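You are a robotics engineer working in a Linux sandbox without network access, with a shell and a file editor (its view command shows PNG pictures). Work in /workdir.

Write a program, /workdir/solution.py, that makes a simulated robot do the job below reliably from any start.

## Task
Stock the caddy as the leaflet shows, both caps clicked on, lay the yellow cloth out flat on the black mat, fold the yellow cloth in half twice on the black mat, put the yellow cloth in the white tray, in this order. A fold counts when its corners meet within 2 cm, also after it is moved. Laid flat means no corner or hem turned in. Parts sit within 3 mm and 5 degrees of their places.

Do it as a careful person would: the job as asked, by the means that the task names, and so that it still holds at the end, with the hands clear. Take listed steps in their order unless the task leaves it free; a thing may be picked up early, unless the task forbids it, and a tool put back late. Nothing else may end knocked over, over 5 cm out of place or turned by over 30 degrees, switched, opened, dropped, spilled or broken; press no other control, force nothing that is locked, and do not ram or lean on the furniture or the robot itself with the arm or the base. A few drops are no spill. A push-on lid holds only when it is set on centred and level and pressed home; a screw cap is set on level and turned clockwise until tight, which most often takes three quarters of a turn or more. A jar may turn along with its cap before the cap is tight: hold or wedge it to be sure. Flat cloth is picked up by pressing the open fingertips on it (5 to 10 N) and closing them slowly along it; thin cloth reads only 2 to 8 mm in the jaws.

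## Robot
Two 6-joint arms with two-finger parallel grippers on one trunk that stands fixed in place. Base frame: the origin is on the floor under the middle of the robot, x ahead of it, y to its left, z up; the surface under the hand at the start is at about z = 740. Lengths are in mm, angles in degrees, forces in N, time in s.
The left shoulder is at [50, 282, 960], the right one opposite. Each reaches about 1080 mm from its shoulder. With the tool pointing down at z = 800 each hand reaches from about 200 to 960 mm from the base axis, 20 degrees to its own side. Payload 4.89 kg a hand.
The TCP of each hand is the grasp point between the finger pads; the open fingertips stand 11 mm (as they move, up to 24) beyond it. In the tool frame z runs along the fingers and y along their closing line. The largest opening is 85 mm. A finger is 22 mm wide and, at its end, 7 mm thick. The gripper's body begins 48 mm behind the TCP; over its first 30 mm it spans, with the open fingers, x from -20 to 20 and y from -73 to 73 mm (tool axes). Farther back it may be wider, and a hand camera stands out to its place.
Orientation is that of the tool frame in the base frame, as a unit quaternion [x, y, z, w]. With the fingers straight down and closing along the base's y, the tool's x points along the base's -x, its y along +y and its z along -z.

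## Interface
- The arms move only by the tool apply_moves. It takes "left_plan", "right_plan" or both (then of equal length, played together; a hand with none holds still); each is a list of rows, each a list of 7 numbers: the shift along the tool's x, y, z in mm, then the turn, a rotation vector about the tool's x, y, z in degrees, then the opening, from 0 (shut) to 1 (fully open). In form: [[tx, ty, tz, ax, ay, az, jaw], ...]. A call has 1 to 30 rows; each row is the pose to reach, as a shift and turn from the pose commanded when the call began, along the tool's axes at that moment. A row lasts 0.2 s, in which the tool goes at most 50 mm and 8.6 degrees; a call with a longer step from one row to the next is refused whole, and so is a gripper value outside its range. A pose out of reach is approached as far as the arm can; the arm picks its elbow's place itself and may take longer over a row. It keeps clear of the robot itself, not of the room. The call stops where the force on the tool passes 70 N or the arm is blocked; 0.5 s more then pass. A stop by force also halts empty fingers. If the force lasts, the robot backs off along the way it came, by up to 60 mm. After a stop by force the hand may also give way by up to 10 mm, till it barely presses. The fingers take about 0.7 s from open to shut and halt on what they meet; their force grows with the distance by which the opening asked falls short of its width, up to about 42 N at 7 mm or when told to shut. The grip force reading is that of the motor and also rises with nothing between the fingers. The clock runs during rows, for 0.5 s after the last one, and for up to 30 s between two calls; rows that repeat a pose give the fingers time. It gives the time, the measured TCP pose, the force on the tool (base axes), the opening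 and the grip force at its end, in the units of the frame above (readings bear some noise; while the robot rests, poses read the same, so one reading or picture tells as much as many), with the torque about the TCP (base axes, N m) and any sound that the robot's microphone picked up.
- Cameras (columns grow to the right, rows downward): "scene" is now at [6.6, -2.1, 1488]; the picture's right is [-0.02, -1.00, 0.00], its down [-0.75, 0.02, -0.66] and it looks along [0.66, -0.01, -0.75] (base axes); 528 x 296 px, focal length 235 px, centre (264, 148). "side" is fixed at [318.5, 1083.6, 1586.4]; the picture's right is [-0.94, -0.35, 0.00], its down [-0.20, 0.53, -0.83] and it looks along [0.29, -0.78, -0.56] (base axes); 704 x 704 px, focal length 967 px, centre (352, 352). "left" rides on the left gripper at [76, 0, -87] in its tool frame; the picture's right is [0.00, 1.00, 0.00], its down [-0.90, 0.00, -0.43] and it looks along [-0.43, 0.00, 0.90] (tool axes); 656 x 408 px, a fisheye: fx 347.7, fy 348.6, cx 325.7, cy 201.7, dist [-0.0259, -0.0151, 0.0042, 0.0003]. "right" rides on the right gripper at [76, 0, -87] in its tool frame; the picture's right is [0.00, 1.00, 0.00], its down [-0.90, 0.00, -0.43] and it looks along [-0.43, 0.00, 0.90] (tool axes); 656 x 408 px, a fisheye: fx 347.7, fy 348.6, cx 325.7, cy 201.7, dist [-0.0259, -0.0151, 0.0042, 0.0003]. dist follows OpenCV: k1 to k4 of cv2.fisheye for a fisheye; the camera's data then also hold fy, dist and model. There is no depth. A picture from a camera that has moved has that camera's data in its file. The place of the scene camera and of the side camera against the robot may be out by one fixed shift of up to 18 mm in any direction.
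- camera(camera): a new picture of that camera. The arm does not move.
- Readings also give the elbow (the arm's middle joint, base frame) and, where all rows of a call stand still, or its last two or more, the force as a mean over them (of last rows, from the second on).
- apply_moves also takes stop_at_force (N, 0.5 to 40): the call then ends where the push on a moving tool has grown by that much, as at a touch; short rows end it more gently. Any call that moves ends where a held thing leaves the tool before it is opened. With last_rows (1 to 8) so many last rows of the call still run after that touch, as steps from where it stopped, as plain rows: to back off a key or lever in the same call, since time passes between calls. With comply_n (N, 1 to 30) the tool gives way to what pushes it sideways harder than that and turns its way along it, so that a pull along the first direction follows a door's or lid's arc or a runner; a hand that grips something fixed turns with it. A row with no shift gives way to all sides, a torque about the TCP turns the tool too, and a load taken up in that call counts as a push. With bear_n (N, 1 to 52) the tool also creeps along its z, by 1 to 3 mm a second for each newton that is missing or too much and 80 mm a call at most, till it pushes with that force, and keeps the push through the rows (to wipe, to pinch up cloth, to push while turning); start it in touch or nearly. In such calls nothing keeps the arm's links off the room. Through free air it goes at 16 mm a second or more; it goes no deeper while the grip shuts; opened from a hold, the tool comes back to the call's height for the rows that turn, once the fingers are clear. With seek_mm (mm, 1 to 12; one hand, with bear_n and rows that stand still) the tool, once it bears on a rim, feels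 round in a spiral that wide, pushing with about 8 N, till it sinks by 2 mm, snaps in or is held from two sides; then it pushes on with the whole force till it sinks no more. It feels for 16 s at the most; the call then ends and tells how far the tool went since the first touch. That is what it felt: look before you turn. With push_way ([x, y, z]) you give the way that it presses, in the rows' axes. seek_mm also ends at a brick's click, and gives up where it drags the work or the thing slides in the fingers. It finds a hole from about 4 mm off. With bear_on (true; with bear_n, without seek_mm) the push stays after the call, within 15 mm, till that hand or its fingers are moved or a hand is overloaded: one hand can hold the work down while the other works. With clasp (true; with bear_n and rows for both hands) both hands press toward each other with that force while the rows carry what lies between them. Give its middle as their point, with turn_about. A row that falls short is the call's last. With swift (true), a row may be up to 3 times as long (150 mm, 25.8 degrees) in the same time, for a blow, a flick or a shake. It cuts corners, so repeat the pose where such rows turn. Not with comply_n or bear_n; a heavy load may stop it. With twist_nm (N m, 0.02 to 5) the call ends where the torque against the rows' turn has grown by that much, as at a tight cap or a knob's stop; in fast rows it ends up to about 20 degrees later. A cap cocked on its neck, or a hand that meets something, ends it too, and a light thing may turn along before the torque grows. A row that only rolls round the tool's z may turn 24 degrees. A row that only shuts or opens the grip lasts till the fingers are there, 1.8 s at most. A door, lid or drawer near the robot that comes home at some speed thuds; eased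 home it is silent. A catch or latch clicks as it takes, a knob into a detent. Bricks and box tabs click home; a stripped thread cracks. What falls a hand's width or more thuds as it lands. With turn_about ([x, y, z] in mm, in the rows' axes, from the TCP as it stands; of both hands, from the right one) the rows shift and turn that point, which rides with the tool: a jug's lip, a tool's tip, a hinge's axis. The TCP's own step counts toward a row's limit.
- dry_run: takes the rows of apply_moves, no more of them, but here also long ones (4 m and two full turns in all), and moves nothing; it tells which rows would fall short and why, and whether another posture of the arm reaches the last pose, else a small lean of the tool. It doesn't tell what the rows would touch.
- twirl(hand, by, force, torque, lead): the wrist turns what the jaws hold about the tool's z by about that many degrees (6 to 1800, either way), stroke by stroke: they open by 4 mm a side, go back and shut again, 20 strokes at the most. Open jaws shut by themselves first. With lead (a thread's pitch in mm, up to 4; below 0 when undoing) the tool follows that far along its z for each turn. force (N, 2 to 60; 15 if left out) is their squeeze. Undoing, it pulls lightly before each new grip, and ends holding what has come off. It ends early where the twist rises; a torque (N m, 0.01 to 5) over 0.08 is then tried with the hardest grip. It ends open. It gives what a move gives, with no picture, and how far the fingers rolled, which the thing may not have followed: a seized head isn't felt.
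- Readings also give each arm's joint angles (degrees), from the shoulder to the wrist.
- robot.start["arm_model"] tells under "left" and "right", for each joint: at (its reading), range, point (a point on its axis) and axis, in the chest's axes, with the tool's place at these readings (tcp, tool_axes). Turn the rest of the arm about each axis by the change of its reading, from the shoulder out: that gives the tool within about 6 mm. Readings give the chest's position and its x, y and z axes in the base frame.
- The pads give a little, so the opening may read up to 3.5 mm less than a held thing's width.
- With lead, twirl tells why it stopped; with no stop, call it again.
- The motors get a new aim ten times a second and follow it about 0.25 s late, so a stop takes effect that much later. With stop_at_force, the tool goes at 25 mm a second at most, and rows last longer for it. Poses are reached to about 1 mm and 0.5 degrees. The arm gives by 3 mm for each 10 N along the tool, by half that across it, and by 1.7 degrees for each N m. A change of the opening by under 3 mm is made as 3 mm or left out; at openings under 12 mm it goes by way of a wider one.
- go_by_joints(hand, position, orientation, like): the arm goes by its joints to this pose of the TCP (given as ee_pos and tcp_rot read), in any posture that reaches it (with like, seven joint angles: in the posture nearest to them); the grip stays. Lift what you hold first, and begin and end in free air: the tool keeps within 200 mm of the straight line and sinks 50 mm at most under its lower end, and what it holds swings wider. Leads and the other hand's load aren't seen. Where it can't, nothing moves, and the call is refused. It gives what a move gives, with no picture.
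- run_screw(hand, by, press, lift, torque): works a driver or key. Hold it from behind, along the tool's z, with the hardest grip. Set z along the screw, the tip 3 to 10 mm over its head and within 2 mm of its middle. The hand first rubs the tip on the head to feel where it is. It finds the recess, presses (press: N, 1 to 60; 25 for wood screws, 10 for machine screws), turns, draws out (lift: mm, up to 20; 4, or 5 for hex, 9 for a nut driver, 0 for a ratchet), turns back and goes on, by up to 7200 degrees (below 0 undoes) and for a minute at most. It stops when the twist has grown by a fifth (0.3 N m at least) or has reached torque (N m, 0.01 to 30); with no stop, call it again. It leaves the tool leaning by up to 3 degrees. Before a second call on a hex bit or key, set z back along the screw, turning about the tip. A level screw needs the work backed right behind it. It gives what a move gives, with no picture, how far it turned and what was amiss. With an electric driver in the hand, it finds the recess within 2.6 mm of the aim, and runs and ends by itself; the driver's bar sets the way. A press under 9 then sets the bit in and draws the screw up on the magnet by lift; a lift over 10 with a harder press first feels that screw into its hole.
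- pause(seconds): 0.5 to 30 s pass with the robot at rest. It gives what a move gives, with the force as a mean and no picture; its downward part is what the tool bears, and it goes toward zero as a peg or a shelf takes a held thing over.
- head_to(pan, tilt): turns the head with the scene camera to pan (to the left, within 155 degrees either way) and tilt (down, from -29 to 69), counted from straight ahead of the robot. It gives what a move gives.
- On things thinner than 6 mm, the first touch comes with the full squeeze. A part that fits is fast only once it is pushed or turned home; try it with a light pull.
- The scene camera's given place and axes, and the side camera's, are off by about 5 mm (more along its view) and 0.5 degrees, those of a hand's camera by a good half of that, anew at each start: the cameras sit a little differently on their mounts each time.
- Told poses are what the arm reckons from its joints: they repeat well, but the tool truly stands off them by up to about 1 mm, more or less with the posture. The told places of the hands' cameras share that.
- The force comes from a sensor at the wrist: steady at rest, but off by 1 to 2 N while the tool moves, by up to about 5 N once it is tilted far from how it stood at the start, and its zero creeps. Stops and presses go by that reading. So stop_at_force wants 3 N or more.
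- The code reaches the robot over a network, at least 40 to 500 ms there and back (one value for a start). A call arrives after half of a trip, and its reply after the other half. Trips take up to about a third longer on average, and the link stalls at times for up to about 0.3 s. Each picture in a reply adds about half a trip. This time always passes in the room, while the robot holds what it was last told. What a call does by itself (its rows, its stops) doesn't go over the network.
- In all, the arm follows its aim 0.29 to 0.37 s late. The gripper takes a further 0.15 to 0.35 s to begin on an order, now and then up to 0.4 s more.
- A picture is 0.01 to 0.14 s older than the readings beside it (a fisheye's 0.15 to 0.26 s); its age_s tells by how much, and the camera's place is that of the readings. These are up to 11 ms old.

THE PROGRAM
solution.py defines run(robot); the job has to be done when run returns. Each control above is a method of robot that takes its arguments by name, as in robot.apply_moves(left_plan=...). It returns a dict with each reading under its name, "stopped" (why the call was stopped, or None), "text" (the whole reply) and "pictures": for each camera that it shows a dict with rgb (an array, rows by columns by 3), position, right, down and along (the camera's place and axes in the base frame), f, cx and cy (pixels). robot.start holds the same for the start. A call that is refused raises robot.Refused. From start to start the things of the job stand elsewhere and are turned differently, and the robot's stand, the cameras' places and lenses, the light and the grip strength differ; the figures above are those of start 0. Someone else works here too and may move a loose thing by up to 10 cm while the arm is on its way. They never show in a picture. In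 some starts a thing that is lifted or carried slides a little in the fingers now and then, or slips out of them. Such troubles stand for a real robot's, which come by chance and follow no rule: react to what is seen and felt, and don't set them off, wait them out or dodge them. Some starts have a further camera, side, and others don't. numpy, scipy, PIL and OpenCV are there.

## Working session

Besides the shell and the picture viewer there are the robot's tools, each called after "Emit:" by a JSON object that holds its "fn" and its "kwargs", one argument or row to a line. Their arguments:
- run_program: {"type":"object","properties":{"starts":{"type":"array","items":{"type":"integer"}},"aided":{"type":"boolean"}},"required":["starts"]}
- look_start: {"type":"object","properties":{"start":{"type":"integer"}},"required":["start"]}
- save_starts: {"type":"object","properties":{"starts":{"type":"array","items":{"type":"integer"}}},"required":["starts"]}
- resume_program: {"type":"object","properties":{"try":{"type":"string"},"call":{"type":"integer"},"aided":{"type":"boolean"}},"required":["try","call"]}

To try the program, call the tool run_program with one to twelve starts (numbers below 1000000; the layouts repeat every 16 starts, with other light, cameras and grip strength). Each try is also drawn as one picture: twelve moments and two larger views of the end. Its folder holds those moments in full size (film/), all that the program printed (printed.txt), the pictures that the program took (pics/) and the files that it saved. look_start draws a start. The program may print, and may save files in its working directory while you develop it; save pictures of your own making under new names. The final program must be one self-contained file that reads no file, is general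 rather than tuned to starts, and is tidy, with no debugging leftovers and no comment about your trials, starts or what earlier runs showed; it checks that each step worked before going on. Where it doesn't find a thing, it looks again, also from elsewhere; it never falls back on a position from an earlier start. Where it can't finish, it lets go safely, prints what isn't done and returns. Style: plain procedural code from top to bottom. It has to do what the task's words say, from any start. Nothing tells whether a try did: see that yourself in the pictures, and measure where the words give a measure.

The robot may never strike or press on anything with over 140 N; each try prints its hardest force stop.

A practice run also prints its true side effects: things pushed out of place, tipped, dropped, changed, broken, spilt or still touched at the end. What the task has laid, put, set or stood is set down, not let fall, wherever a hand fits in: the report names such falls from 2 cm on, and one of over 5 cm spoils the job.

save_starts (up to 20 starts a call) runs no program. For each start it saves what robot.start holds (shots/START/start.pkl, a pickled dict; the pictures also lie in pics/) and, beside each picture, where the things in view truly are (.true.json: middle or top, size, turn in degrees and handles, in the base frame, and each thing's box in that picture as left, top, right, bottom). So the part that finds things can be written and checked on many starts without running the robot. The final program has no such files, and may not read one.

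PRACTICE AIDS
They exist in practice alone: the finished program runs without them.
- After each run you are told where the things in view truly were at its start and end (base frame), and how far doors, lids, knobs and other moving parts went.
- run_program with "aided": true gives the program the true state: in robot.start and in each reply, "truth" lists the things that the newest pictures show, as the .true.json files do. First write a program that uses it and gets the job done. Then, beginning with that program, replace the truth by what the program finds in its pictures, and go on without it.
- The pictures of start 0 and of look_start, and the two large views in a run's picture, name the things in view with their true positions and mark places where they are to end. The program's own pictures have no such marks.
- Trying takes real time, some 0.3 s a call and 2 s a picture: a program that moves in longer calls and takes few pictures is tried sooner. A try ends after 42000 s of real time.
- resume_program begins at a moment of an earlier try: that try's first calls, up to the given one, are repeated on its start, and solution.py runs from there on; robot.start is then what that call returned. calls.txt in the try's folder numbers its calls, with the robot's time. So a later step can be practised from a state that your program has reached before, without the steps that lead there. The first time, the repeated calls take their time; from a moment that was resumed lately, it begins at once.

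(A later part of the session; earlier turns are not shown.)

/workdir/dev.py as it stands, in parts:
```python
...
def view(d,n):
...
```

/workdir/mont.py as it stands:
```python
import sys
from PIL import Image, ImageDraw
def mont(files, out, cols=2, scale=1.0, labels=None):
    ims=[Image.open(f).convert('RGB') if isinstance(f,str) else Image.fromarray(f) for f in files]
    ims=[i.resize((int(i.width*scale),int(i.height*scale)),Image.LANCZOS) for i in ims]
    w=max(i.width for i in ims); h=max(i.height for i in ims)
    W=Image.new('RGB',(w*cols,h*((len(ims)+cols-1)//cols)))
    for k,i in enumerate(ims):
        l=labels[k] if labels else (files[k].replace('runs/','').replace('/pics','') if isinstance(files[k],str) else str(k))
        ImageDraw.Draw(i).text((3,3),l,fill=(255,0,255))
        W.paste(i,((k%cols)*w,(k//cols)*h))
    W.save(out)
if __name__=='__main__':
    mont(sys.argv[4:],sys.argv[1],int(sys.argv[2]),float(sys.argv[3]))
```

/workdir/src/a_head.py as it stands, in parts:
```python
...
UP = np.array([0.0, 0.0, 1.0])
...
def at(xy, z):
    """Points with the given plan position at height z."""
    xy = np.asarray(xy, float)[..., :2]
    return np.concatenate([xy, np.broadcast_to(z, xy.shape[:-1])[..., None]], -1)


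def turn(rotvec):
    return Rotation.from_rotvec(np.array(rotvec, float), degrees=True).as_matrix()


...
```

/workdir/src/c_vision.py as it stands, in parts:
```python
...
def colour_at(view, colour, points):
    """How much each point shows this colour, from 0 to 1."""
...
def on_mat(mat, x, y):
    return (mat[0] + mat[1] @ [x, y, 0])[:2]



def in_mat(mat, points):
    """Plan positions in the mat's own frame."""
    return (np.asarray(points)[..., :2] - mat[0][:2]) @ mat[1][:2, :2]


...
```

```bash
cd /workdir && for s in 128 130 133; do echo == $s; grep -E "#|CAM.*yellow" runs/022_start$s/log.txt | grep -v "still there" | cut -c1-190 | awk '/CAM/{ if ($0 ~ /see_cloth|open_out/) print; next} {print}' | head -70; done
```

```text
== 128
  # mat left 0.78 [683.64 -20.62 742.  ] -1.30 0.92 [ 0.9  -0.06 -6.25 -0.31  0.05 -0.15] [-0.09  0.    3.86]
  # mat right 0.81 [682.78 -21.97 741.99] -1.50 0.98 [-3.7  -2.61 -0.53 -0.13 -0.14 -0.28] [-0.08 -0.    3.85]
  # outline 3 True 0.23 [ 125.09 -464.74] [ 358.49 -328.02]
  # flat? 0.23 [202.62  78.64 239.59 108.95] [ 4.35  5.12 24.6   9.49]
  # hems []
38 CAM scene open_out/lay_train ('yellow cloth', [[838, 2, 891], [891, -82, 895], [862, -86, 1043], [837, -5, 1083]], 0.12, 1183.0)
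41 CAM left spread_cloth/open_out ('yellow cloth', [[696, 41, 748], [718, -24, 743], [558, -130, 745], [507, -39, 743]], 0.38, 782.0)
  # train right 271.05 [35.56 -2.36]
48 CAM left open_out/pinch ('yellow cloth', [[696, 41, 748], [704, -26, 746], [558, -130, 745], [507, -39, 743]], 0.37, 782.0)
53 CAM scene open_out/lay_train ('yellow cloth', [[835, -55, 952], [861, -57, 1172], [800, -27, 919], [850, -132, 808]], 0.17, 1187.0)
56 CAM right spread_cloth/open_out ('yellow cloth', [[619, -61, 753], [456, -46, 759], [614, 65, 743], [788, -96, 752]], 0.63, 780.0)
  # train left 344.30 [105.13 -71.18]
63 CAM right open_out/pinch ('yellow cloth', [[619, -61, 753], [456, -46, 759], [614, 65, 743], [771, -94, 743]], 0.63, 777.0)
68 CAM scene open_out/lay_train ('yellow cloth', [[877, -80, 922], [866, -53, 801], [783, -21, 931], [863, -54, 1166]], 0.15, 1181.0)
71 CAM left spread_cloth/open_out ('yellow cloth', [[678, -86, 745], [765, -20, 743], [657, -43, 743], [457, -46, 757]], 0.54, 777.0)
  # train right 342.60 [106.63  -4.55]
78 CAM left open_out/pinch ('yellow cloth', [[680, -85, 744], [755, -25, 745], [660, -42, 743], [458, -46, 757]], 0.54, 776.0)
83 CAM scene open_out/lay_train ('yellow cloth', [[879, -101, 934], [881, -68, 1174], [819, -24, 945], [830, -51, 837]], 0.16, 1183.0)
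86 CAM right spread_cloth/open_out ('yellow cloth', [[668, -79, 789], [475, -50, 761], [562, -20, 744], [740, -22, 743]], 0.39, 792.0)
  # train left 297.68 [56.33 28.41]
93 CAM right open_out/pinch ('yellow cloth', [[667, -70, 783], [475, -50, 760], [562, -20, 745], [747, -17, 743]], 0.4, 784.0)
98 CAM scene open_out/lay_train ('yellow cloth', [[810, -71, 928], [855, -56, 816], [886, 12, 963], [867, -74, 1148]], 0.16, 1184.0)
101 CAM left spread_cloth/open_out ('yellow cloth', [[610, -58, 743], [773, -73, 745], [578, 40, 743], [473, -69, 753]], 0.48, 785.0)
  # train right 324.54 [ 89.79 -55.71]
108 CAM left open_out/pinch ('yellow cloth', [[611, -59, 743], [752, -63, 743], [577, 41, 743], [474, -69, 754]], 0.49, 780.0)
113 CAM scene open_out/lay_train ('yellow cloth', [[919, -66, 978], [871, -39, 1149], [908, 9, 922], [797, -72, 824]], 0.15, 1187.0)
116 CAM right spread_cloth/open_out ('yellow cloth', [[627, -129, 790], [473, -27, 762], [692, 43, 743], [727, -61, 743]], 0.42, 799.0)
  # train left 297.19 [ 62.29 -34.07]
123 CAM right open_out/pinch ('yellow cloth', [[625, -131, 790], [473, -27, 762], [690, 49, 743], [708, -52, 744]], 0.42, 797.0)
128 CAM scene open_out/lay_train ('yellow cloth', [[824, -108, 944], [836, -61, 825], [876, -25, 938], [869, -43, 1144]], 0.16, 1182.0)
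131 CAM left spread_cloth/open_out ('yellow cloth', [[638, -54, 750], [745, -75, 743], [679, 27, 750], [481, -44, 749]], 0.45, 779.0)
  # train right 302.60 [ 66.76 -32.92]
138 CAM left open_out/pinch ('yellow cloth', [[638, -54, 743], [744, -77, 743], [678, 27, 752], [481, -44, 747]], 0.46, 773.0)
146 CAM right spread_cloth/see_cloth ('yellow cloth', [[638, -54, 743], [744, -78, 743], [679, 27, 752], [486, -45, 744]], 0.46, 772.0)
  # outline 2 True 0.46 [-242.46 -127.77] [67.85 72.64]
  # flat? 0.46 [196.99 289.22 132.64 234.32] [41.61  4.65 10.53 19.49]
  # hems []
160 CAM scene open_out/lay_train ('yellow cloth', [[821, -74, 1017], [912, -18, 870], [864, -2, 925], [861, -40, 1165]], 0.13, 1192.0)
163 CAM left spread_cloth/open_out ('yellow cloth', [[572, -70, 743], [725, 45, 760], [644, 16, 743], [458, -34, 751]], 0.32, 787.0)
  # train right 286.56 [39.2  57.73]
170 CAM left open_out/pinch ('yellow cloth', [[571, -70, 743], [708, 40, 743], [645, 16, 743], [457, -34, 750]], 0.32, 787.0)
175 CAM scene open_out/lay_train ('yellow cloth', [[821, -140, 953], [867, -51, 1164], [909, -21, 919], [838, -96, 837]], 0.15, 1184.0)
178 CAM right spread_cloth/open_out ('yellow cloth', [[650, -79, 747], [458, -36, 756], [659, 62, 743], [706, -89, 743]], 0.49, 785.0)
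  # train left 291.18 [ 52.4  -69.95]
185 CAM right open_out/pinch ('yellow cloth', [[653, -81, 751], [458, -36, 756], [659, 62, 743], [706, -83, 747]], 0.49, 774.0)
190 CAM scene open_out/lay_train ('yellow cloth', [[904, -84, 971], [892, -29, 839], [800, -63, 936], [865, -28, 1153]], 0.15, 1186.0)
193 CAM left spread_cloth/open_out ('yellow cloth', [[552, -137, 751], [753, -58, 747], [612, -56, 743], [481, -22, 758]], 0.4, 789.0)
  # train right 304.73 [ 71.1  -32.42]
200 CAM left open_out/pinch ('yellow cloth', [[550, -137, 751], [744, -46, 747], [612, -56, 744], [482, -22, 761]], 0.42, 776.0)
205 CAM scene open_out/lay_train ('yellow cloth', [[872, -108, 947], [865, -49, 1169], [772, -3, 975], [862, -37, 843]], 0.15, 1184.0)
208 CAM right spread_cloth/open_out ('yellow cloth', [[630, -156, 759], [462, -41, 761], [576, 15, 743], [672, -72, 764]], 0.36, 786.0)
  # train left 268.15 [ 28.85 -81.34]
215 CAM right open_out/pinch ('yellow cloth', [[630, -157, 758], [461, -41, 761], [582, 27, 743], [683, -78, 752]], 0.36, 779.0)
220 CAM scene open_out/lay_train ('yellow cloth', [[811, 10, 922], [790, -104, 898], [821, 1, 1008], [847, -39, 1159]], 0.13, 1182.0)
223 CAM left spread_cloth/open_out ('yellow cloth', [[684, 28, 743], [636, -122, 743], [604, -35, 743], [447, -34, 748]], 0.34, 790.0)
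  # train right 252.18 [   3.22 -115.16]
230 CAM left open_out/pinch ('yellow cloth', [[684, 28, 743], [638, -132, 743], [604, -35, 743], [447, -34, 748]], 0.35, 782.0)
235 CAM scene open_out/lay_train ('yellow cloth', [[901, -4, 999], [891, -73, 1153], [851, -68, 945], [854, -97, 897]], 0.16, 1181.0)
238 CAM right spread_cloth/open_out ('yellow cloth', [[544, 100, 751], [481, -62, 760], [669, -29, 743], [640, -122, 744]], 0.44, 785.0)
  # train left 241.36 [ -19.   -138.68]
245 CAM right open_out/pinch ('yellow cloth', [[541, 99, 751], [481, -62, 763], [668, -25, 743], [646, -115, 754]], 0.44, 785.0)
250 CAM scene open_out/lay_train ('yellow cloth', [[844, -95, 857], [831, -10, 869], [824, -109, 1077], [826, -95, 1082]], 0.12, 1185.0)
253 CAM left spread_cloth/open_out ('yellow cloth', [[712, -115, 753], [676, 6, 743], [499, -43, 743], [504, -91, 748]], 0.48, 775.0)
  # train right 273.79 [ 38.64 -54.99]
260 CAM left open_out/pinch ('yellow cloth', [[719, -107, 749], [675, 7, 743], [499, -43, 743], [504, -92, 749]], 0.49, 775.0)
268 CAM right spread_cloth/see_cloth ('yellow cloth', [[720, -107, 749], [673, 7, 743], [498, -42, 743], [507, -95, 748]], 0.5, 773.0)
  # outline 2 True 0.51 [-237.98 -133.09] [37.94 68.42]
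  # flat? 0.51 [117.21 292.15 230.   255.97] [13.17 60.05 30.93  6.62]
  # hems []
282 CAM scene open_out/lay_train ('yellow cloth', [[844, -4, 869], [887, -7, 945], [847, -50, 1111], [857, -109, 1034]], 0.1, 1184.0)
== 130
  # mat left 0.69 [617.67  -1.53 742.  ] -3.91 0.92 [ 1.73 -2.37  2.21  0.05  0.22 -0.18] [ 0.03 -0.01  3.58]
  # mat right 0.74 [617.48  -1.46 742.  ] -3.83 0.95 [-2.12  0.72  1.28  0.26 -0.    0.29] [-0.03 -0.    3.92]
  # outline 3 True 0.20 [ 120.66 -353.98] [ 314.67 -205.48]
  # flat? 0.20 [194.22  62.72 199.08 109.06] [ 3.54  1.32 17.69 15.7 ]
  # hems []
38 CAM scene open_out/lay_train ('yellow cloth', [[793, -60, 900], [832, 36, 912], [794, -96, 1153], [746, -69, 1162]], 0.09, 1194.0)
41 CAM left spread_cloth/open_out ('yellow cloth', [[619, -78, 755], [632, 62, 743], [402, -66, 743], [393, 4, 743]], 0.32, 787.0)
  # train right 261.70 [12.43 57.11]
48 CAM left open_out/pinch ('yellow cloth', [[623, -78, 756], [639, 57, 751], [402, -67, 743], [393, 4, 743]], 0.33, 787.0)
53 CAM scene open_out/lay_train ('yellow cloth', [[782, -100, 970], [815, -48, 1172], [804, -35, 900], [764, -74, 824]], 0.13, 1191.0)
56 CAM right spread_cloth/open_out ('yellow cloth', [[606, -37, 749], [411, -20, 745], [636, -4, 744], [638, -103, 746]], 0.37, 782.0)
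  # train left 296.37 [  50.43 -117.08]
63 CAM right open_out/pinch ('yellow cloth', [[607, -36, 750], [411, -20, 745], [637, -3, 743], [640, -106, 743]], 0.38, 775.0)
68 CAM scene open_out/lay_train ('yellow cloth', [[790, -28, 941], [769, -35, 838], [796, -73, 918], [811, -41, 1129]], 0.16, 1173.0)
71 CAM left spread_cloth/open_out ('yellow cloth', [[607, -21, 764], [609, -28, 751], [584, -53, 743], [427, -32, 758]], 0.32, 778.0)
  # train right 269.88 [ 34.47 -35.04]
78 CAM left open_out/pinch ('yellow cloth', [[586, 4, 760], [618, -24, 743], [585, -52, 743], [427, -34, 760]], 0.3, 779.0)
83 CAM scene open_out/lay_train ('yellow cloth', [[752, -56, 1003], [787, -30, 1145], [807, -13, 905], [814, -32, 856]], 0.14, 1182.0)
86 CAM right spread_cloth/open_out ('yellow cloth', [[539, -80, 750], [396, 3, 748], [622, 41, 745], [643, 3, 743]], 0.43, 778.0)
  # train left 281.60 [45.55 -6.58]
93 CAM right open_out/pinch ('yellow cloth', [[539, -80, 750], [396, 3, 748], [625, 42, 745], [625, 4, 743]], 0.42, 778.0)
98 CAM scene open_out/lay_train ('yellow cloth', [[750, -50, 971], [840, -23, 816], [805, -77, 898], [796, -49, 1137]], 0.14, 1183.0)
101 CAM left spread_cloth/open_out ('yellow cloth', [[531, -36, 746], [694, -40, 745], [633, -80, 743], [405, -29, 747]], 0.4, 788.0)
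  # train right 311.66 [ 76.99 -33.91]
108 CAM left open_out/pinch ('yellow cloth', [[531, -36, 745], [677, -42, 743], [633, -80, 743], [405, -29, 747]], 0.39, 790.0)
113 CAM scene open_out/lay_train ('yellow cloth', [[816, -26, 920], [795, -46, 1169], [828, -19, 949], [730, -103, 817]], 0.19, 1183.0)
116 CAM right spread_cloth/open_out ('yellow cloth', [[617, 40, 752], [387, -16, 753], [600, -99, 752], [666, -88, 743]], 0.55, 779.0)
  # train left 316.60 [ 78.42 -71.76]
123 CAM right open_out/pinch ('yellow cloth', [[609, 55, 760], [387, -16, 753], [602, -97, 746], [646, -66, 743]], 0.59, 774.0)
128 CAM scene open_out/lay_train ('yellow cloth', [[830, -53, 949], [731, 0, 831], [859, -52, 956], [803, -21, 1154]], 0.19, 1186.0)
131 CAM left spread_cloth/open_out ('yellow cloth', [[612, 12, 750], [653, -20, 743], [580, -9, 744], [401, 3, 744]], 0.47, 786.0)
  # train right 289.34 [53.12 -7.26]
138 CAM left open_out/pinch ('yellow cloth', [[615, 12, 750], [639, -30, 743], [581, -16, 744], [401, 3, 745]], 0.46, 786.0)
146 CAM right spread_cloth/see_cloth ('yellow cloth', [[614, 12, 750], [641, -25, 744], [581, -16, 744], [402, 3, 744]], 0.47, 785.0)
  # outline 2 True 0.47 [-253.05 -121.19] [ 49.95 114.59]
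  # flat? 0.47 [299.4  206.66 176.45 192.09] [28.08  6.99 40.01  3.79]
  # hems []
160 CAM scene open_out/lay_train ('yellow cloth', [[713, -42, 995], [783, -71, 1153], [752, -58, 922], [784, 6, 854]], 0.15, 1190.0)
163 CAM left spread_cloth/open_out ('yellow cloth', [[473, -29, 743], [377, -50, 763], [536, -44, 743], [658, -16, 743]], 0.6, 785.0)
  # train right 303.17 [ 68.75 -16.07]
170 CAM left open_out/pinch ('yellow cloth', [[472, -29, 743], [378, -51, 764], [536, -44, 744], [641, -10, 743]], 0.58, 785.0)
175 CAM scene open_out/lay_train ('yellow cloth', [[781, 24, 914], [795, -50, 844], [779, -94, 975], [791, -31, 1136]], 0.13, 1185.0)
178 CAM right spread_cloth/open_out ('yellow cloth', [[612, 58, 745], [652, -65, 757], [544, -110, 743], [411, 6, 748]], 0.41, 786.0)
  # train left 284.37 [ 42.73 -97.95]
185 CAM right open_out/pinch ('yellow cloth', [[612, 59, 745], [652, -64, 758], [544, -110, 743], [412, 6, 749]], 0.41, 778.0)
190 CAM scene open_out/lay_train ('yellow cloth', [[837, -35, 1034], [790, -27, 1112], [778, -104, 903], [706, -41, 902]], 0.16, 1182.0)
193 CAM left spread_cloth/open_out ('yellow cloth', [[531, 56, 745], [442, -11, 747], [639, -81, 760], [561, -59, 743]], 0.35, 779.0)
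  # train right 256.97 [ 17.35 -85.52]
200 CAM left open_out/pinch ('yellow cloth', [[532, 55, 745], [441, -8, 747], [615, -89, 767], [560, -59, 743]], 0.35, 775.0)
205 CAM scene open_out/lay_train ('yellow cloth', [[733, -134, 854], [770, -98, 956], [808, -45, 1184], [821, -31, 906]], 0.12, 1184.0)
208 CAM right spread_cloth/open_out ('yellow cloth', [[648, -144, 744], [584, -94, 764], [402, -36, 774], [616, 4, 754]], 0.34, 789.0)
  # train left 303.49 [  51.23 -135.  ]
215 CAM right open_out/pinch ('yellow cloth', [[651, -138, 763], [586, -103, 753], [402, -36, 774], [615, 4, 756]], 0.36, 779.0)
220 CAM scene open_out/lay_train ('yellow cloth', [[806, -49, 1168], [794, -48, 952], [815, -62, 817], [803, 55, 937]], 0.11, 1184.0)
223 CAM left spread_cloth/open_out ('yellow cloth', [[398, -25, 747], [507, -36, 743], [701, -117, 750], [573, 67, 743]], 0.34, 783.0)
  # train right 330.85 [  86.61 -108.25]
230 CAM left open_out/pinch ('yellow cloth', [[395, -27, 747], [507, -36, 743], [694, -121, 752], [573, 67, 743]], 0.33, 775.0)
235 CAM scene open_out/lay_train ('yellow cloth', [[638, 6, 777], [712, -135, 744], [740, 8, 743], [725, -18, 743]], 0.18, 824.0)
239 CAM right spread_cloth/see_cloth ('yellow cloth', [[637, 6, 777], [712, -135, 745], [740, 8, 743], [725, -18, 743]], 0.18, 825.0)
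  # outline 2 True 0.15 [   7.89 -124.2 ] [146.84  21.77]
  # flat? 0.15 [ 96.75  96.07 107.46 202.2 ] [ 9.12  1.17 23.37 18.37]
  # hems []
253 CAM scene open_out/lay_train ('yellow cloth', [[777, -71, 1181], [777, -22, 998], [870, -85, 880], [798, 14, 953]], 0.11, 1188.0)
256 CAM left spread_cloth/open_out ('yellow cloth', [[383, -36, 782], [507, -61, 743], [677, -23, 745], [576, 0, 743]], 0.38, 783.0)
  # train right 291.94 [ 58.23 -19.23]
263 CAM left open_out/pinch ('yellow cloth', [[384, -36, 782], [507, -61, 743], [685, -26, 755], [588, 8, 744]], 0.38, 783.0)
268 CAM scene open_out/lay_train ('yellow cloth', [[824, -41, 789], [739, -32, 937], [808, -50, 1167], [810, -13, 887]], 0.11, 1174.0)
271 CAM right spread_cloth/open_out ('yellow cloth', [[744, -27, 752], [584, -51, 743], [385, 36, 756], [603, 43, 779]], 0.37, 783.0)
  # train left 358.77 [125.69 -13.16]
  # end corner 80.33 70
== 133
  # mat left 0.77 [653.77 117.39 742.  ] 3.55 0.98 [ 2.94 -1.    5.84  0.15 -0.16  0.37] [0.02 0.   3.92]
  # mat right 0.75 [653.3  117.16 742.  ] 3.51 0.98 [-2.31  4.47 -0.73  0.18 -0.11  0.11] [-0.01  0.01  4.17]
  # outline 3 True 0.20 [ 156.01 -456.53] [ 348.68 -313.28]
  # flat? 0.20 [181.33  62.46 189.73 122.3 ] [ 8.56  2.36 17.1  17.33]
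  # hems []
39 CAM scene open_out/lay_train ('yellow cloth', [[836, 69, 904], [777, 184, 939], [844, 71, 1144], [842, 84, 1062]], 0.11, 1192.0)
42 CAM left spread_cloth/open_out ('yellow cloth', [[654, 50, 743], [597, 167, 744], [461, 45, 743], [522, 56, 743]], 0.32, 791.0)
  # train right 246.42 [  9.47 -65.36]
49 CAM left open_out/pinch ('yellow cloth', [[646, 60, 743], [597, 167, 744], [458, 42, 743], [523, 55, 743]], 0.32, 791.0)
54 CAM scene open_out/lay_train ('yellow cloth', [[841, 131, 1154], [804, 179, 984], [863, 113, 826], [827, 65, 898]], 0.1, 1171.0)
57 CAM right spread_cloth/open_out ('yellow cloth', [[433, 108, 759], [516, 151, 744], [720, 172, 743], [659, 8, 757]], 0.43, 779.0)
  # train left 313.64 [66.8  52.31]
64 CAM right open_out/pinch ('yellow cloth', [[434, 108, 759], [516, 151, 744], [704, 184, 754], [659, 8, 757]], 0.42, 779.0)
69 CAM scene open_out/lay_train ('yellow cloth', [[828, 131, 792], [867, 136, 897], [835, 105, 1179], [883, 33, 934]], 0.1, 1180.0)
72 CAM left spread_cloth/open_out ('yellow cloth', [[772, 125, 743], [660, 198, 777], [432, 76, 761], [619, 9, 743]], 0.43, 777.0)
  # train right 352.68 [117.29   1.11]
  # end corner 81.67 50
  # end corner 81.67 56
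76 CAM scene open_out/lay_train ('yellow cloth', [[845, 87, 795], [882, 92, 903], [829, 91, 1168], [815, 173, 929]], 0.12, 1182.0)
79 CAM left spread_cloth/open_out ('yellow cloth', [[782, 17, 754], [676, 197, 746], [426, 64, 755], [563, 78, 743]], 0.48, 774.0)
  # train right 363.11 [ 117.55 -115.54]
  # end corner 84.08
83 CAM scene open_out/lay_train ('yellow cloth', [[825, 68, 791], [842, 50, 891], [818, 95, 1163], [893, 127, 938]], 0.11, 1177.0)
86 CAM left spread_cloth/open_out ('yellow cloth', [[781, 41, 755], [698, 4, 743], [418, 75, 751], [583, 107, 743]], 0.36, 772.0)
  # train right 357.87 [119.28 -87.83]
  # end corner 39.61
93 CAM left open_out/pinch ('yellow cloth', [[777, 20, 757], [699, 4, 743], [418, 75, 750], [583, 108, 743]], 0.37, 773.0)
98 CAM scene open_out/lay_train ('yellow cloth', [[847, 87, 1191], [837, 142, 912], [791, 101, 821], [842, 67, 955]], 0.1, 1191.0)
101 CAM right spread_cloth/open_out ('yellow cloth', [[449, 59, 772], [660, 141, 743], [725, 119, 745], [605, -57, 750]], 0.46, 778.0)
  # train left 305.53 [70.22 -3.83]
108 CAM right open_out/pinch ('yellow cloth', [[449, 59, 772], [659, 141, 743], [721, 113, 743], [605, -57, 750]], 0.47, 773.0)
113 CAM scene open_out/lay_train ('yellow cloth', [[433, 113, 743], [712, 139, 743], [808, 111, 744], [636, -53, 758]], 0.49, 765.0)
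  # outline 2 True 0.48 [-219.75 -169.55] [149.45  39.52]
  # flat? 0.48 [235.09 313.24 235.09 313.24] [ 17.82  52.21   6.77 145.25]
  # hems []
131 CAM scene open_out/lay_train ('yellow cloth', [[824, 101, 1169], [789, 89, 939], [830, 123, 807], [826, 25, 933]], 0.1, 1187.0)
134 CAM left spread_cloth/open_out ('yellow cloth', [[421, 73, 758], [609, 127, 745], [775, 113, 746], [589, 16, 743]], 0.48, 782.0)
  # train right 352.84 [117.94 -12.66]
  # end corner 68.63 110
  # end corner 68.63 46
142 CAM left open_out/pinch ('yellow cloth', [[421, 73, 758], [609, 127, 745], [778, 103, 743], [589, 16, 743]], 0.46, 782.0)
144 CAM scene open_out/lay_stretched ('yellow cloth', [[704, -77, 1063], [703, 106, 948], [678, 278, 1044], [710, 49, 877]], 0.14, 1085.0)
150 CAM right spread_cloth/see_cloth ('yellow cloth', [[513, -127, 743], [607, 108, 755], [506, 266, 750], [693, 58, 752]], 0.54, 767.0)
  # outline 2 True 0.54 [-187.53 -235.7 ] [ 35.02 155.69]
  # flat? 0.54 [209.01 390.99 209.01 390.99] [ 42.18   7.25 118.94 125.62]
  # hems [(array([ 35., -63.]), array([-138.,  156.]), np.float64(1.07))]
  # outline 2 True 1.00 [-123.08 -202.42] [172.54  99.23]
  # flat? 1.00 [295.62 289.13 284.27 292.59] [8.55 3.68 1.85 9.89]
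  # hems [(array([ 167., -200.]), array([167.,  82.]), np.float64(0.49)), (array([167.,  82.]), array([-115.,   96.]), np.float64(0.7)), (array([-115.,   96.]), array([-112., -191.]), np.flo
  # outline 2 True 0.90 [-105.4  -200.68] [165.09  97.43]
  # flat? 0.90 [267.05 287.59 255.93 293.59] [1.08 3.46 3.61 6.89]
  # hems [(array([-101., -192.]), array([ 146., -197.]), np.float64(1.49)), (array([ 146., -197.]), array([161.,  90.]), np.float64(0.32)), (array([161.,  90.]), array([-99.,  96.]), np.floa
  # outline 2 True 1.00 [-121.28 -202.69] [173.43  99.17]
  # flat? 1.00 [291.4  287.85 286.11 297.09] [6.5  4.1  1.68 3.7 ]
  # lower corner left [526.25 206.75] [541.04 208.39]
  # lower corner right [550.6  -80.07] [558.75 -75.17]
  # outline 2 True 0.50 [-110.24 -199.14] [ 35.98 102.47]
  # AFTER fold_once [143.87 292.1  140.77 301.95]
  # lower corner [560.13 -80.61] [557.63 -69.41]
  # lower corner [557.63 -69.41] [561.76 -67.54]
  # outline 2 True 0.31 [-153.15 -191.79] [32.13 26.62]
  # AFTER fold_again [132.9  207.02 145.98 188.09]
  # tray [ 605.53 -252.25] 4 0.76
313 CAM right fold_and_put_away/see_cloth ('yellow cloth', [[545, -348, 757], [626, -361, 774], [563, -157, 757], [592, -282, 745]], 0.26, 802.0)
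  # outline 2 True 0.25 [-127.89 -498.64] [   2.77 -237.93]
  # AFTER put_away [233.33  87.49 264.26  91.15]
```

```bash
cd /workdir && for s in 128 129 130 131 132 133 134 135; do ls runs/022_start$s/o*.png | wc -l; done; python3 mont.py v/a.png 6 0.55 runs/022_start128/o*.png runs/022_start130/o*.png
```

```text
18
17
22
19
19
16
19
19
```

View /workdir/v/a.png

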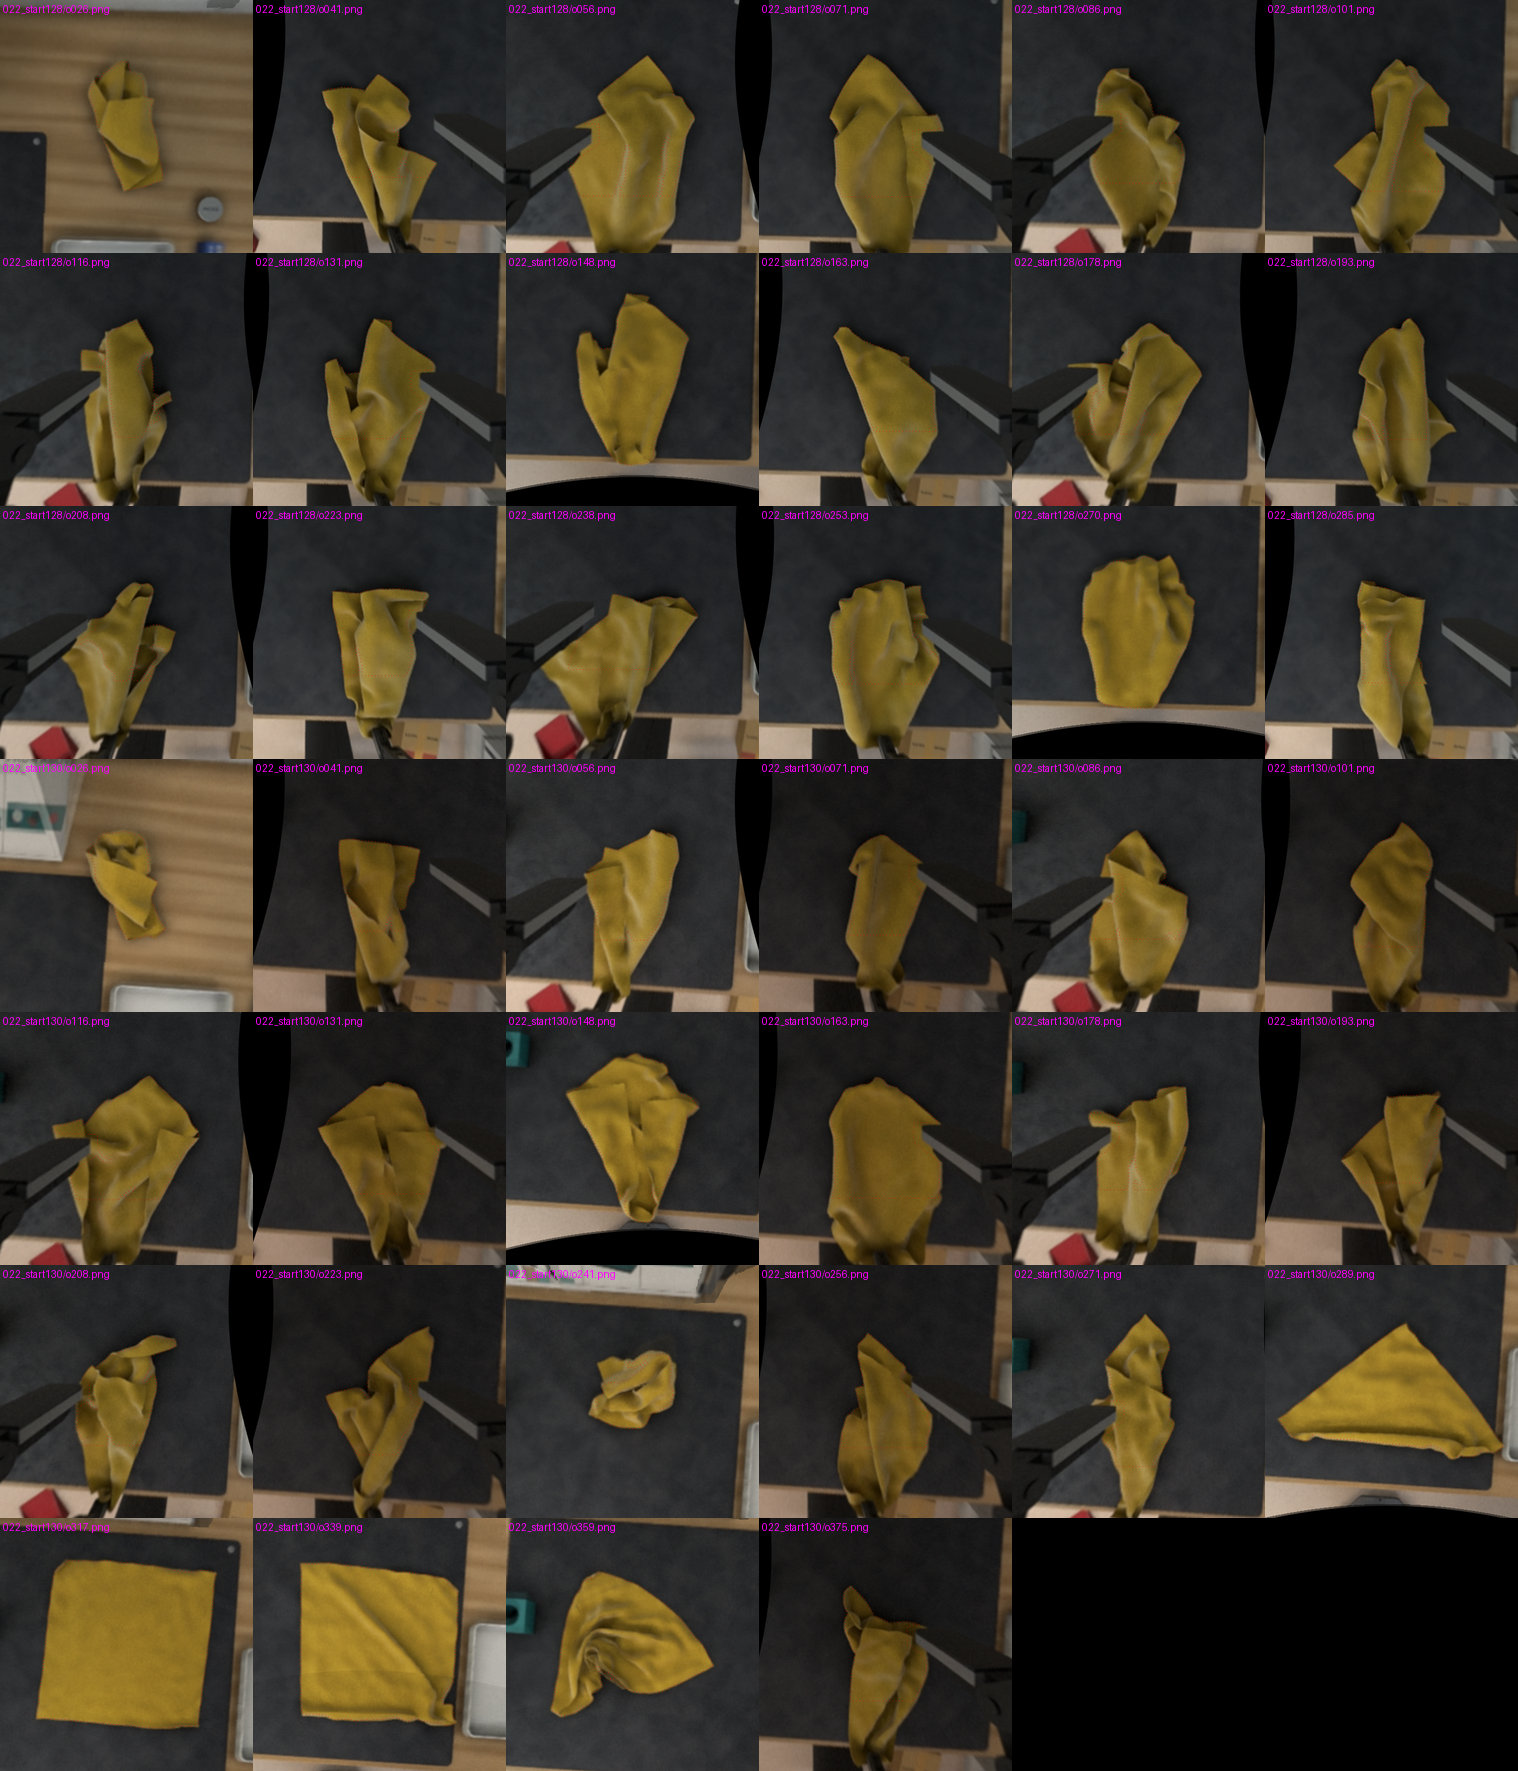

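```bash
cd /workdir && grep -n -B6 -A3 -E "passe|70 N|blocked" runs/022_start134/log.txt | cut -c1-230 | head -30; grep -c "left the tool" runs/022_start*/log.txt
```

```text
24-22 CAM right spread_cloth/see_cloth
25-23 see_cloth/go_through 6 t47 1s r [614.8, -71.9, 1083.7] F[0, 0, 0] w85.2 g0  
26-24 CAM right spread_cloth/see_cloth
27-  # outline 2 True 0.26 [ 137.76 -480.32] [ 359.84 -299.18]
28-  # flat? 0.26 [137.45 191.32  71.83 229.78] [ 4.    7.73  3.47 24.35]
29-  # hems []
30:25 take_tip/go_through 15 t51 3s r [902.3, -474.6, 974.8] F[-10, 8, -5] w85.2 g0 row 15 (right hand): the force on the tool passed its limit at 3 
31-26 CAM right spread_cloth/take_tip
32-27 leave_cloth/jaws 1 t53 1s r [906.3, -474.5, 954.7] F[0, 0, 0] w50.0 g0  
33-28 leave_cloth/jaws 1 t54 1s l [429.7, 438.7, 1001.4] F[0, 0, 0] w50.4 g0 r [906.3, -474.4, 954.7] F[0, 0, 0] w50.0 g0  
runs/022_start128/log.txt:0
runs/022_start129/log.txt:1
runs/022_start130/log.txt:2
runs/022_start131/log.txt:2
runs/022_start132/log.txt:2
runs/022_start133/log.txt:1
runs/022_start134/log.txt:0
runs/022_start135/log.txt:0
```

```bash
cd /workdir && grep -n "^ *25" runs/022_start134/calls.txt | cut -c1-400; ls runs/022_start134/pics | head -14; ls runs/022_start134/film; python3 mont.py v/a.png 2 1.0 runs/022_start134/pics/000_scene.png $(ls runs/022_start134/pics/*_right.png | sed -n '7,8p') $(ls runs/022_start134/film/* | sed -n 1p)
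```

```text
25:25 50.6 s apply_moves
250:250 545.8 s apply_moves
251:251 547.2 s apply_moves
252:252 547.3 s camera
253:253 548.9 s apply_moves
254:254 550.5 s apply_moves
255:255 553.4 s apply_moves
256:256 559.2 s apply_moves
257:257 559.3 s camera
258:258 562.9 s apply_moves
259:259 566.5 s apply_moves
000_left.json
000_left.png
000_right.json
000_right.png
000_scene.json
000_scene.png
000_side.json
000_side.png
004_left.json
004_left.png
006_left.json
006_left.png
009_left.json
009_left.png
00_0s.png
01_39s.png
02_76s.png
03_110s.png
04_154s.png
05_210s.png
06_296s.png
07_395s.png
08_487s.png
09_528s.png
10_590s.png
11_656s.png
```

```bash
cd /workdir && python3 mont.py v/a.png 2 1.0 runs/022_start134/pics/000_scene.png runs/022_start134/pics/000_side.png runs/022_start134/pics/024_right.png runs/022_start134/pics/026_right.png && echo ok
```

```text
Traceback (most recent call last):
  File "/workdir/mont.py", line 14, in <module>
    mont(sys.argv[4:],sys.argv[1],int(sys.argv[2]),float(sys.argv[3]))
    ~~~~^^^^^^^^^^^^^^^^^^^^^^^^^^^^^^^^^^^^^^^^^^^^^^^^^^^^^^^^^^^^^^
  File "/workdir/mont.py", line 4, in mont
    ims=[Image.open(f).convert('RGB') if isinstance(f,str) else Image.fromarray(f) for f in files]
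         ~~~~~~~~~~^^^
FileNotFoundError: [Errno 2] No such file or directory: 'runs/022_start134/pics/024_right.png'
```

```bash
cd /workdir && ls runs/022_start134/pics/*right.png | head -9 | tr '\n' ' '; python3 mont.py v/a.png 2 1.0 runs/022_start134/pics/000_scene.png runs/022_start134/pics/000_side.png $(ls runs/022_start134/pics/*_right.png | sed -n '7,8p') && echo ok
```

```text
runs/022_start134/pics/000_right.png runs/022_start134/pics/017_right.png runs/022_start134/pics/019_right.png runs/022_start134/pics/022_right.png runs/022_start134/pics/025_right.png runs/022_start134/pics/029_right.png runs/022_start134/pics/031_right.png runs/022_start134/pics/034_right.png runs/022_start134/pics/040_right.png ok
```

View /workdir/v/a.png

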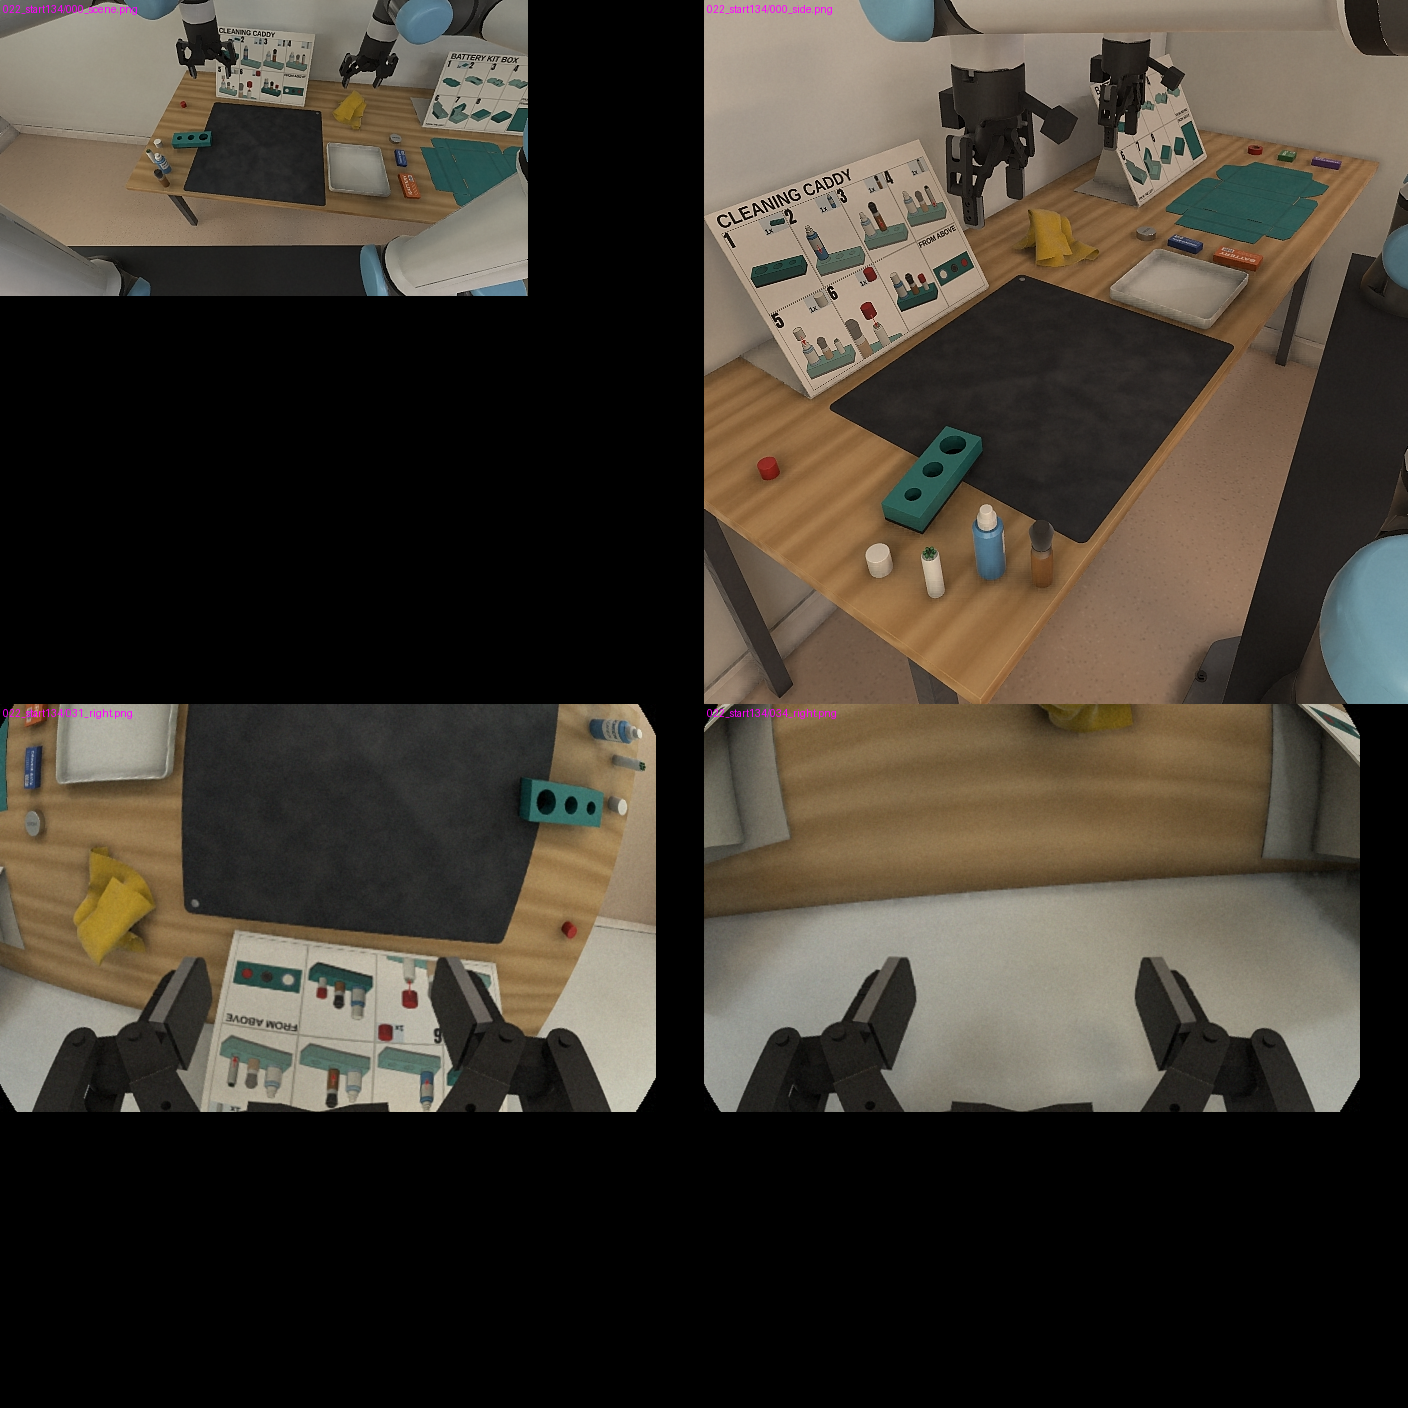

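```bash
cd /workdir && cat > t1.py <<'E'
from dev import *
v=view('022_start134',26)
mat=(np.array([558,-3,742.]),turn(UP*-7))
for y in (-450,-400,-350):
    xs=np.arange(380,600,2.); P=np.array([at(on_mat(mat,x,y),740) for x in xs]); w=colour_at(v,'wood',P)
    print(y, xs[np.flatnonzero(w>.5).max()])
print(in_mat(mat,np.array([902.3,-474.6])))
E
python3 t1.py; sed -n '/^150 /,$p' runs/022_start133/log.txt | grep -E "yellow|left the|slip_off/jaws|put_away" | cut -c1-170 | sed "s/('yellow cloth', //" | awk 'NR>0' | grep -v "see_cloth" | cut -c1-150 | head -60; python3 mont.py v/a.png 4 0.8 $(ls runs/022_start133/o*.png | tail -8)
```

```text
-450 462.0
-400 462.0
-350 462.0
[ 399.21 -426.13]
157 CAM left lay_by_hem/pinch [[513, -127, 743], [607, 108, 754], [503, 265, 743], [693, 58, 748]], 0.54, 767.0)
161 CAM left lay_by_hem/pinch [[505, -122, 743], [613, 113, 754], [498, 257, 749], [683, 47, 748]], 0.5, 766.0)
164 CAM scene spread_cloth/lay_by_hem [[704, -72, 798], [707, 187, 810], [688, 212, 1063], [708, -67, 1062]], 0.09, 1078.0)
166 CAM left lay_by_hem/slip_off [[832, -71, 751], [807, 206, 762], [556, 209, 765], [572, -80, 765]], 0.92, 774.0)
168 slip_off/jaws 1 t387 15s l [536.3, 188.0, 781.6] F[0, 0, -1] w32.3 g0 r [551.8, -65.0, 781.2] F[1, 1, -1] w32.3 g0  
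169 CAM left lay_by_hem/slip_off [[832, -71, 751], [807, 206, 762], [541, 205, 772], [572, -70, 775]], 0.95, 775.0)
172 CAM left lay_by_hem/slip_off [[832, -71, 751], [807, 206, 762], [528, 209, 751], [549, -81, 757]], 0.96, 762.0)
185 CAM left lay_by_hem/pinch [[832, -71, 751], [810, 205, 760], [528, 209, 751], [549, -81, 757]], 0.96, 760.0)
189 CAM left lay_by_hem/pinch [[819, -62, 769], [803, 199, 766], [541, 207, 751], [566, -85, 757]], 0.9, 769.0)
192 CAM scene spread_cloth/lay_by_hem [[704, -61, 1084], [690, 201, 1081], [663, 211, 805], [661, -71, 820]], 0.13, 1084.0)
194 CAM left lay_by_hem/slip_off [[555, -70, 779], [541, 195, 778], [812, 220, 746], [817, -71, 743]], 0.89, 779.0)
196 slip_off/jaws 1 t442 12s l [534.6, 189.9, 782.7] F[-1, 0, -1] w31.9 g0 r [552.1, -66.6, 781.1] F[1, 1, -1] w32.3 g0  
197 CAM left lay_by_hem/slip_off [[555, -64, 783], [560, 194, 764], [811, 221, 745], [817, -71, 743]], 0.88, 783.0)
200 CAM left lay_by_hem/slip_off [[551, -64, 781], [560, 194, 764], [811, 221, 745], [817, -71, 743]], 0.89, 781.0)
217 CAM left lay_by_hem/pinch [[591, -63, 786], [574, 201, 763], [797, 219, 748], [799, -68, 750]], 0.82, 786.0)
220 CAM scene spread_cloth/lay_by_hem [[697, -77, 800], [679, 201, 799], [689, 216, 1064], [707, -72, 1064]], 0.08, 1080.0)
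222 CAM left lay_by_hem/slip_off [[833, -69, 754], [816, 213, 756], [553, 208, 767], [571, -79, 766]], 0.92, 775.0)
223 CAM right lay_by_hem/slip_off [[833, -69, 754], [816, 213, 756], [553, 208, 766], [572, -79, 766]], 0.92, 775.0)
224 slip_off/jaws 1 t496 6s l [534.9, 190.6, 781.8] F[-1, 0, -1] w32.3 g0 r [552.4, -68.6, 781.2] F[2, 1, -1] w32.3 g0  
225 CAM left lay_by_hem/slip_off [[833, -70, 754], [816, 213, 756], [543, 206, 771], [568, -68, 774]], 0.95, 774.0)
228 CAM left lay_by_hem/slip_off [[833, -70, 754], [816, 213, 756], [529, 209, 752], [549, -78, 757]], 0.97, 757.0)
245 CAM left fold_once/pinch [[823, -69, 764], [805, 207, 763], [541, 213, 749], [560, -79, 756]], 0.94, 764.0)
248 CAM left fold_and_put_away/fold_once [[675, -71, 843], [653, 199, 844], [541, 213, 749], [560, -79, 756]], 0.58, 844.0)
249 CAM right fold_and_put_away/fold_once
251 CAM left fold_and_put_away/fold_once [[577, -68, 777], [562, 194, 777], [541, 213, 749], [561, -79, 756]], 0.5, 777.0)
252 CAM right fold_and_put_away/fold_once
253 CAM left fold_once/slip_off [[577, -68, 778], [562, 194, 777], [541, 213, 749], [561, -79, 756]], 0.5, 778.0)
255 slip_off/jaws 1 t542 8s l [554.3, 194.6, 783.2] F[-1, 0, -1] w32.3 g0 r [568.9, -60.3, 783.4] F[1, 1, 0] w31.5 g0  
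256 CAM left fold_once/slip_off [[564, -61, 773], [581, 202, 765], [540, 212, 750], [556, -80, 753]], 0.5, 777.0)
259 CAM left fold_once/slip_off [[564, -61, 773], [581, 202, 765], [540, 212, 750], [559, -79, 755]], 0.5, 777.0)
271 CAM right fold_again/pinch [[564, -61, 773], [584, 201, 762], [540, 212, 750], [559, -79, 755]], 0.5, 777.0)
275 CAM right fold_again/pinch [[563, -41, 780], [578, 201, 771], [539, 219, 750], [555, -69, 755]], 0.47, 780.0)
277 CAM right fold_and_put_away/fold_again [[550, -45, 769], [590, 44, 850], [534, 215, 752], [555, -70, 755]], 0.4, 850.0)
279 CAM right fold_and_put_away/fold_again [[550, -39, 757], [595, -55, 783], [500, 112, 743], [554, -70, 755]], 0.31, 794.0)
281 slip_off/jaws 1 t583 9s r [613.5, -57.5, 785.6] F[0, -2, 0] w32.3 g0  
282 CAM right fold_again/slip_off [[552, -37, 763], [593, -48, 790], [499, 113, 743], [554, -70, 755]], 0.32, 791.0)
284 CAM right fold_again/slip_off [[553, -38, 767], [605, -73, 768], [499, 113, 743], [554, -70, 755]], 0.32, 791.0)
293 CAM right put_away/find_tray
297 CAM right put_away/pinch [[554, -36, 767], [613, -62, 773], [499, 112, 743], [554, -70, 755]], 0.32, 783.0)
298 put_away/pinch 8 t610 16s r [619.5, -53.2, 766.8] F[0, 0, 6] w46.8 g1  
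301 CAM right put_away/pinch [[552, -42, 756], [607, -54, 779], [498, 93, 743], [555, -79, 755]], 0.31, 787.0)
302 put_away/go_through 24 t620 25s r [604.3, -191.7, 965.3] F[0, 0, 0] w3.1 g29  
303 CAM scene fold_and_put_away/put_away [[534, -179, 932], [593, -193, 968], [565, -150, 744], [615, -251, 776]], 0.15, 976.0)
304 CAM right fold_and_put_away/put_away
305 put_away/go_through 18 t625 23s r [614.2, -331.4, 782.9] F[0, 1, 0] w3.1 g30  
306 CAM right fold_and_put_away/put_away [[547, -336, 753], [603, -333, 786], [566, -135, 758], [591, -270, 745]], 0.24, 802.0)
307 put_away/jaws 1 t627 7s r [614.2, -331.2, 782.9] F[0, 1, 0] w39.9 g0  
308 CAM right fold_and_put_away/put_away [[545, -343, 757], [612, -350, 783], [562, -152, 757], [592, -278, 745]], 0.25, 801.0) ('white tray', [607, -
  # AFTER put_away [233.33  87.49 264.26  91.15]
317 CAM right fold_and_put_away/look_both_ways ('white tray', [607, -264, 752], 0)
319 CAM right fold_and_put_away/look_both_ways
```

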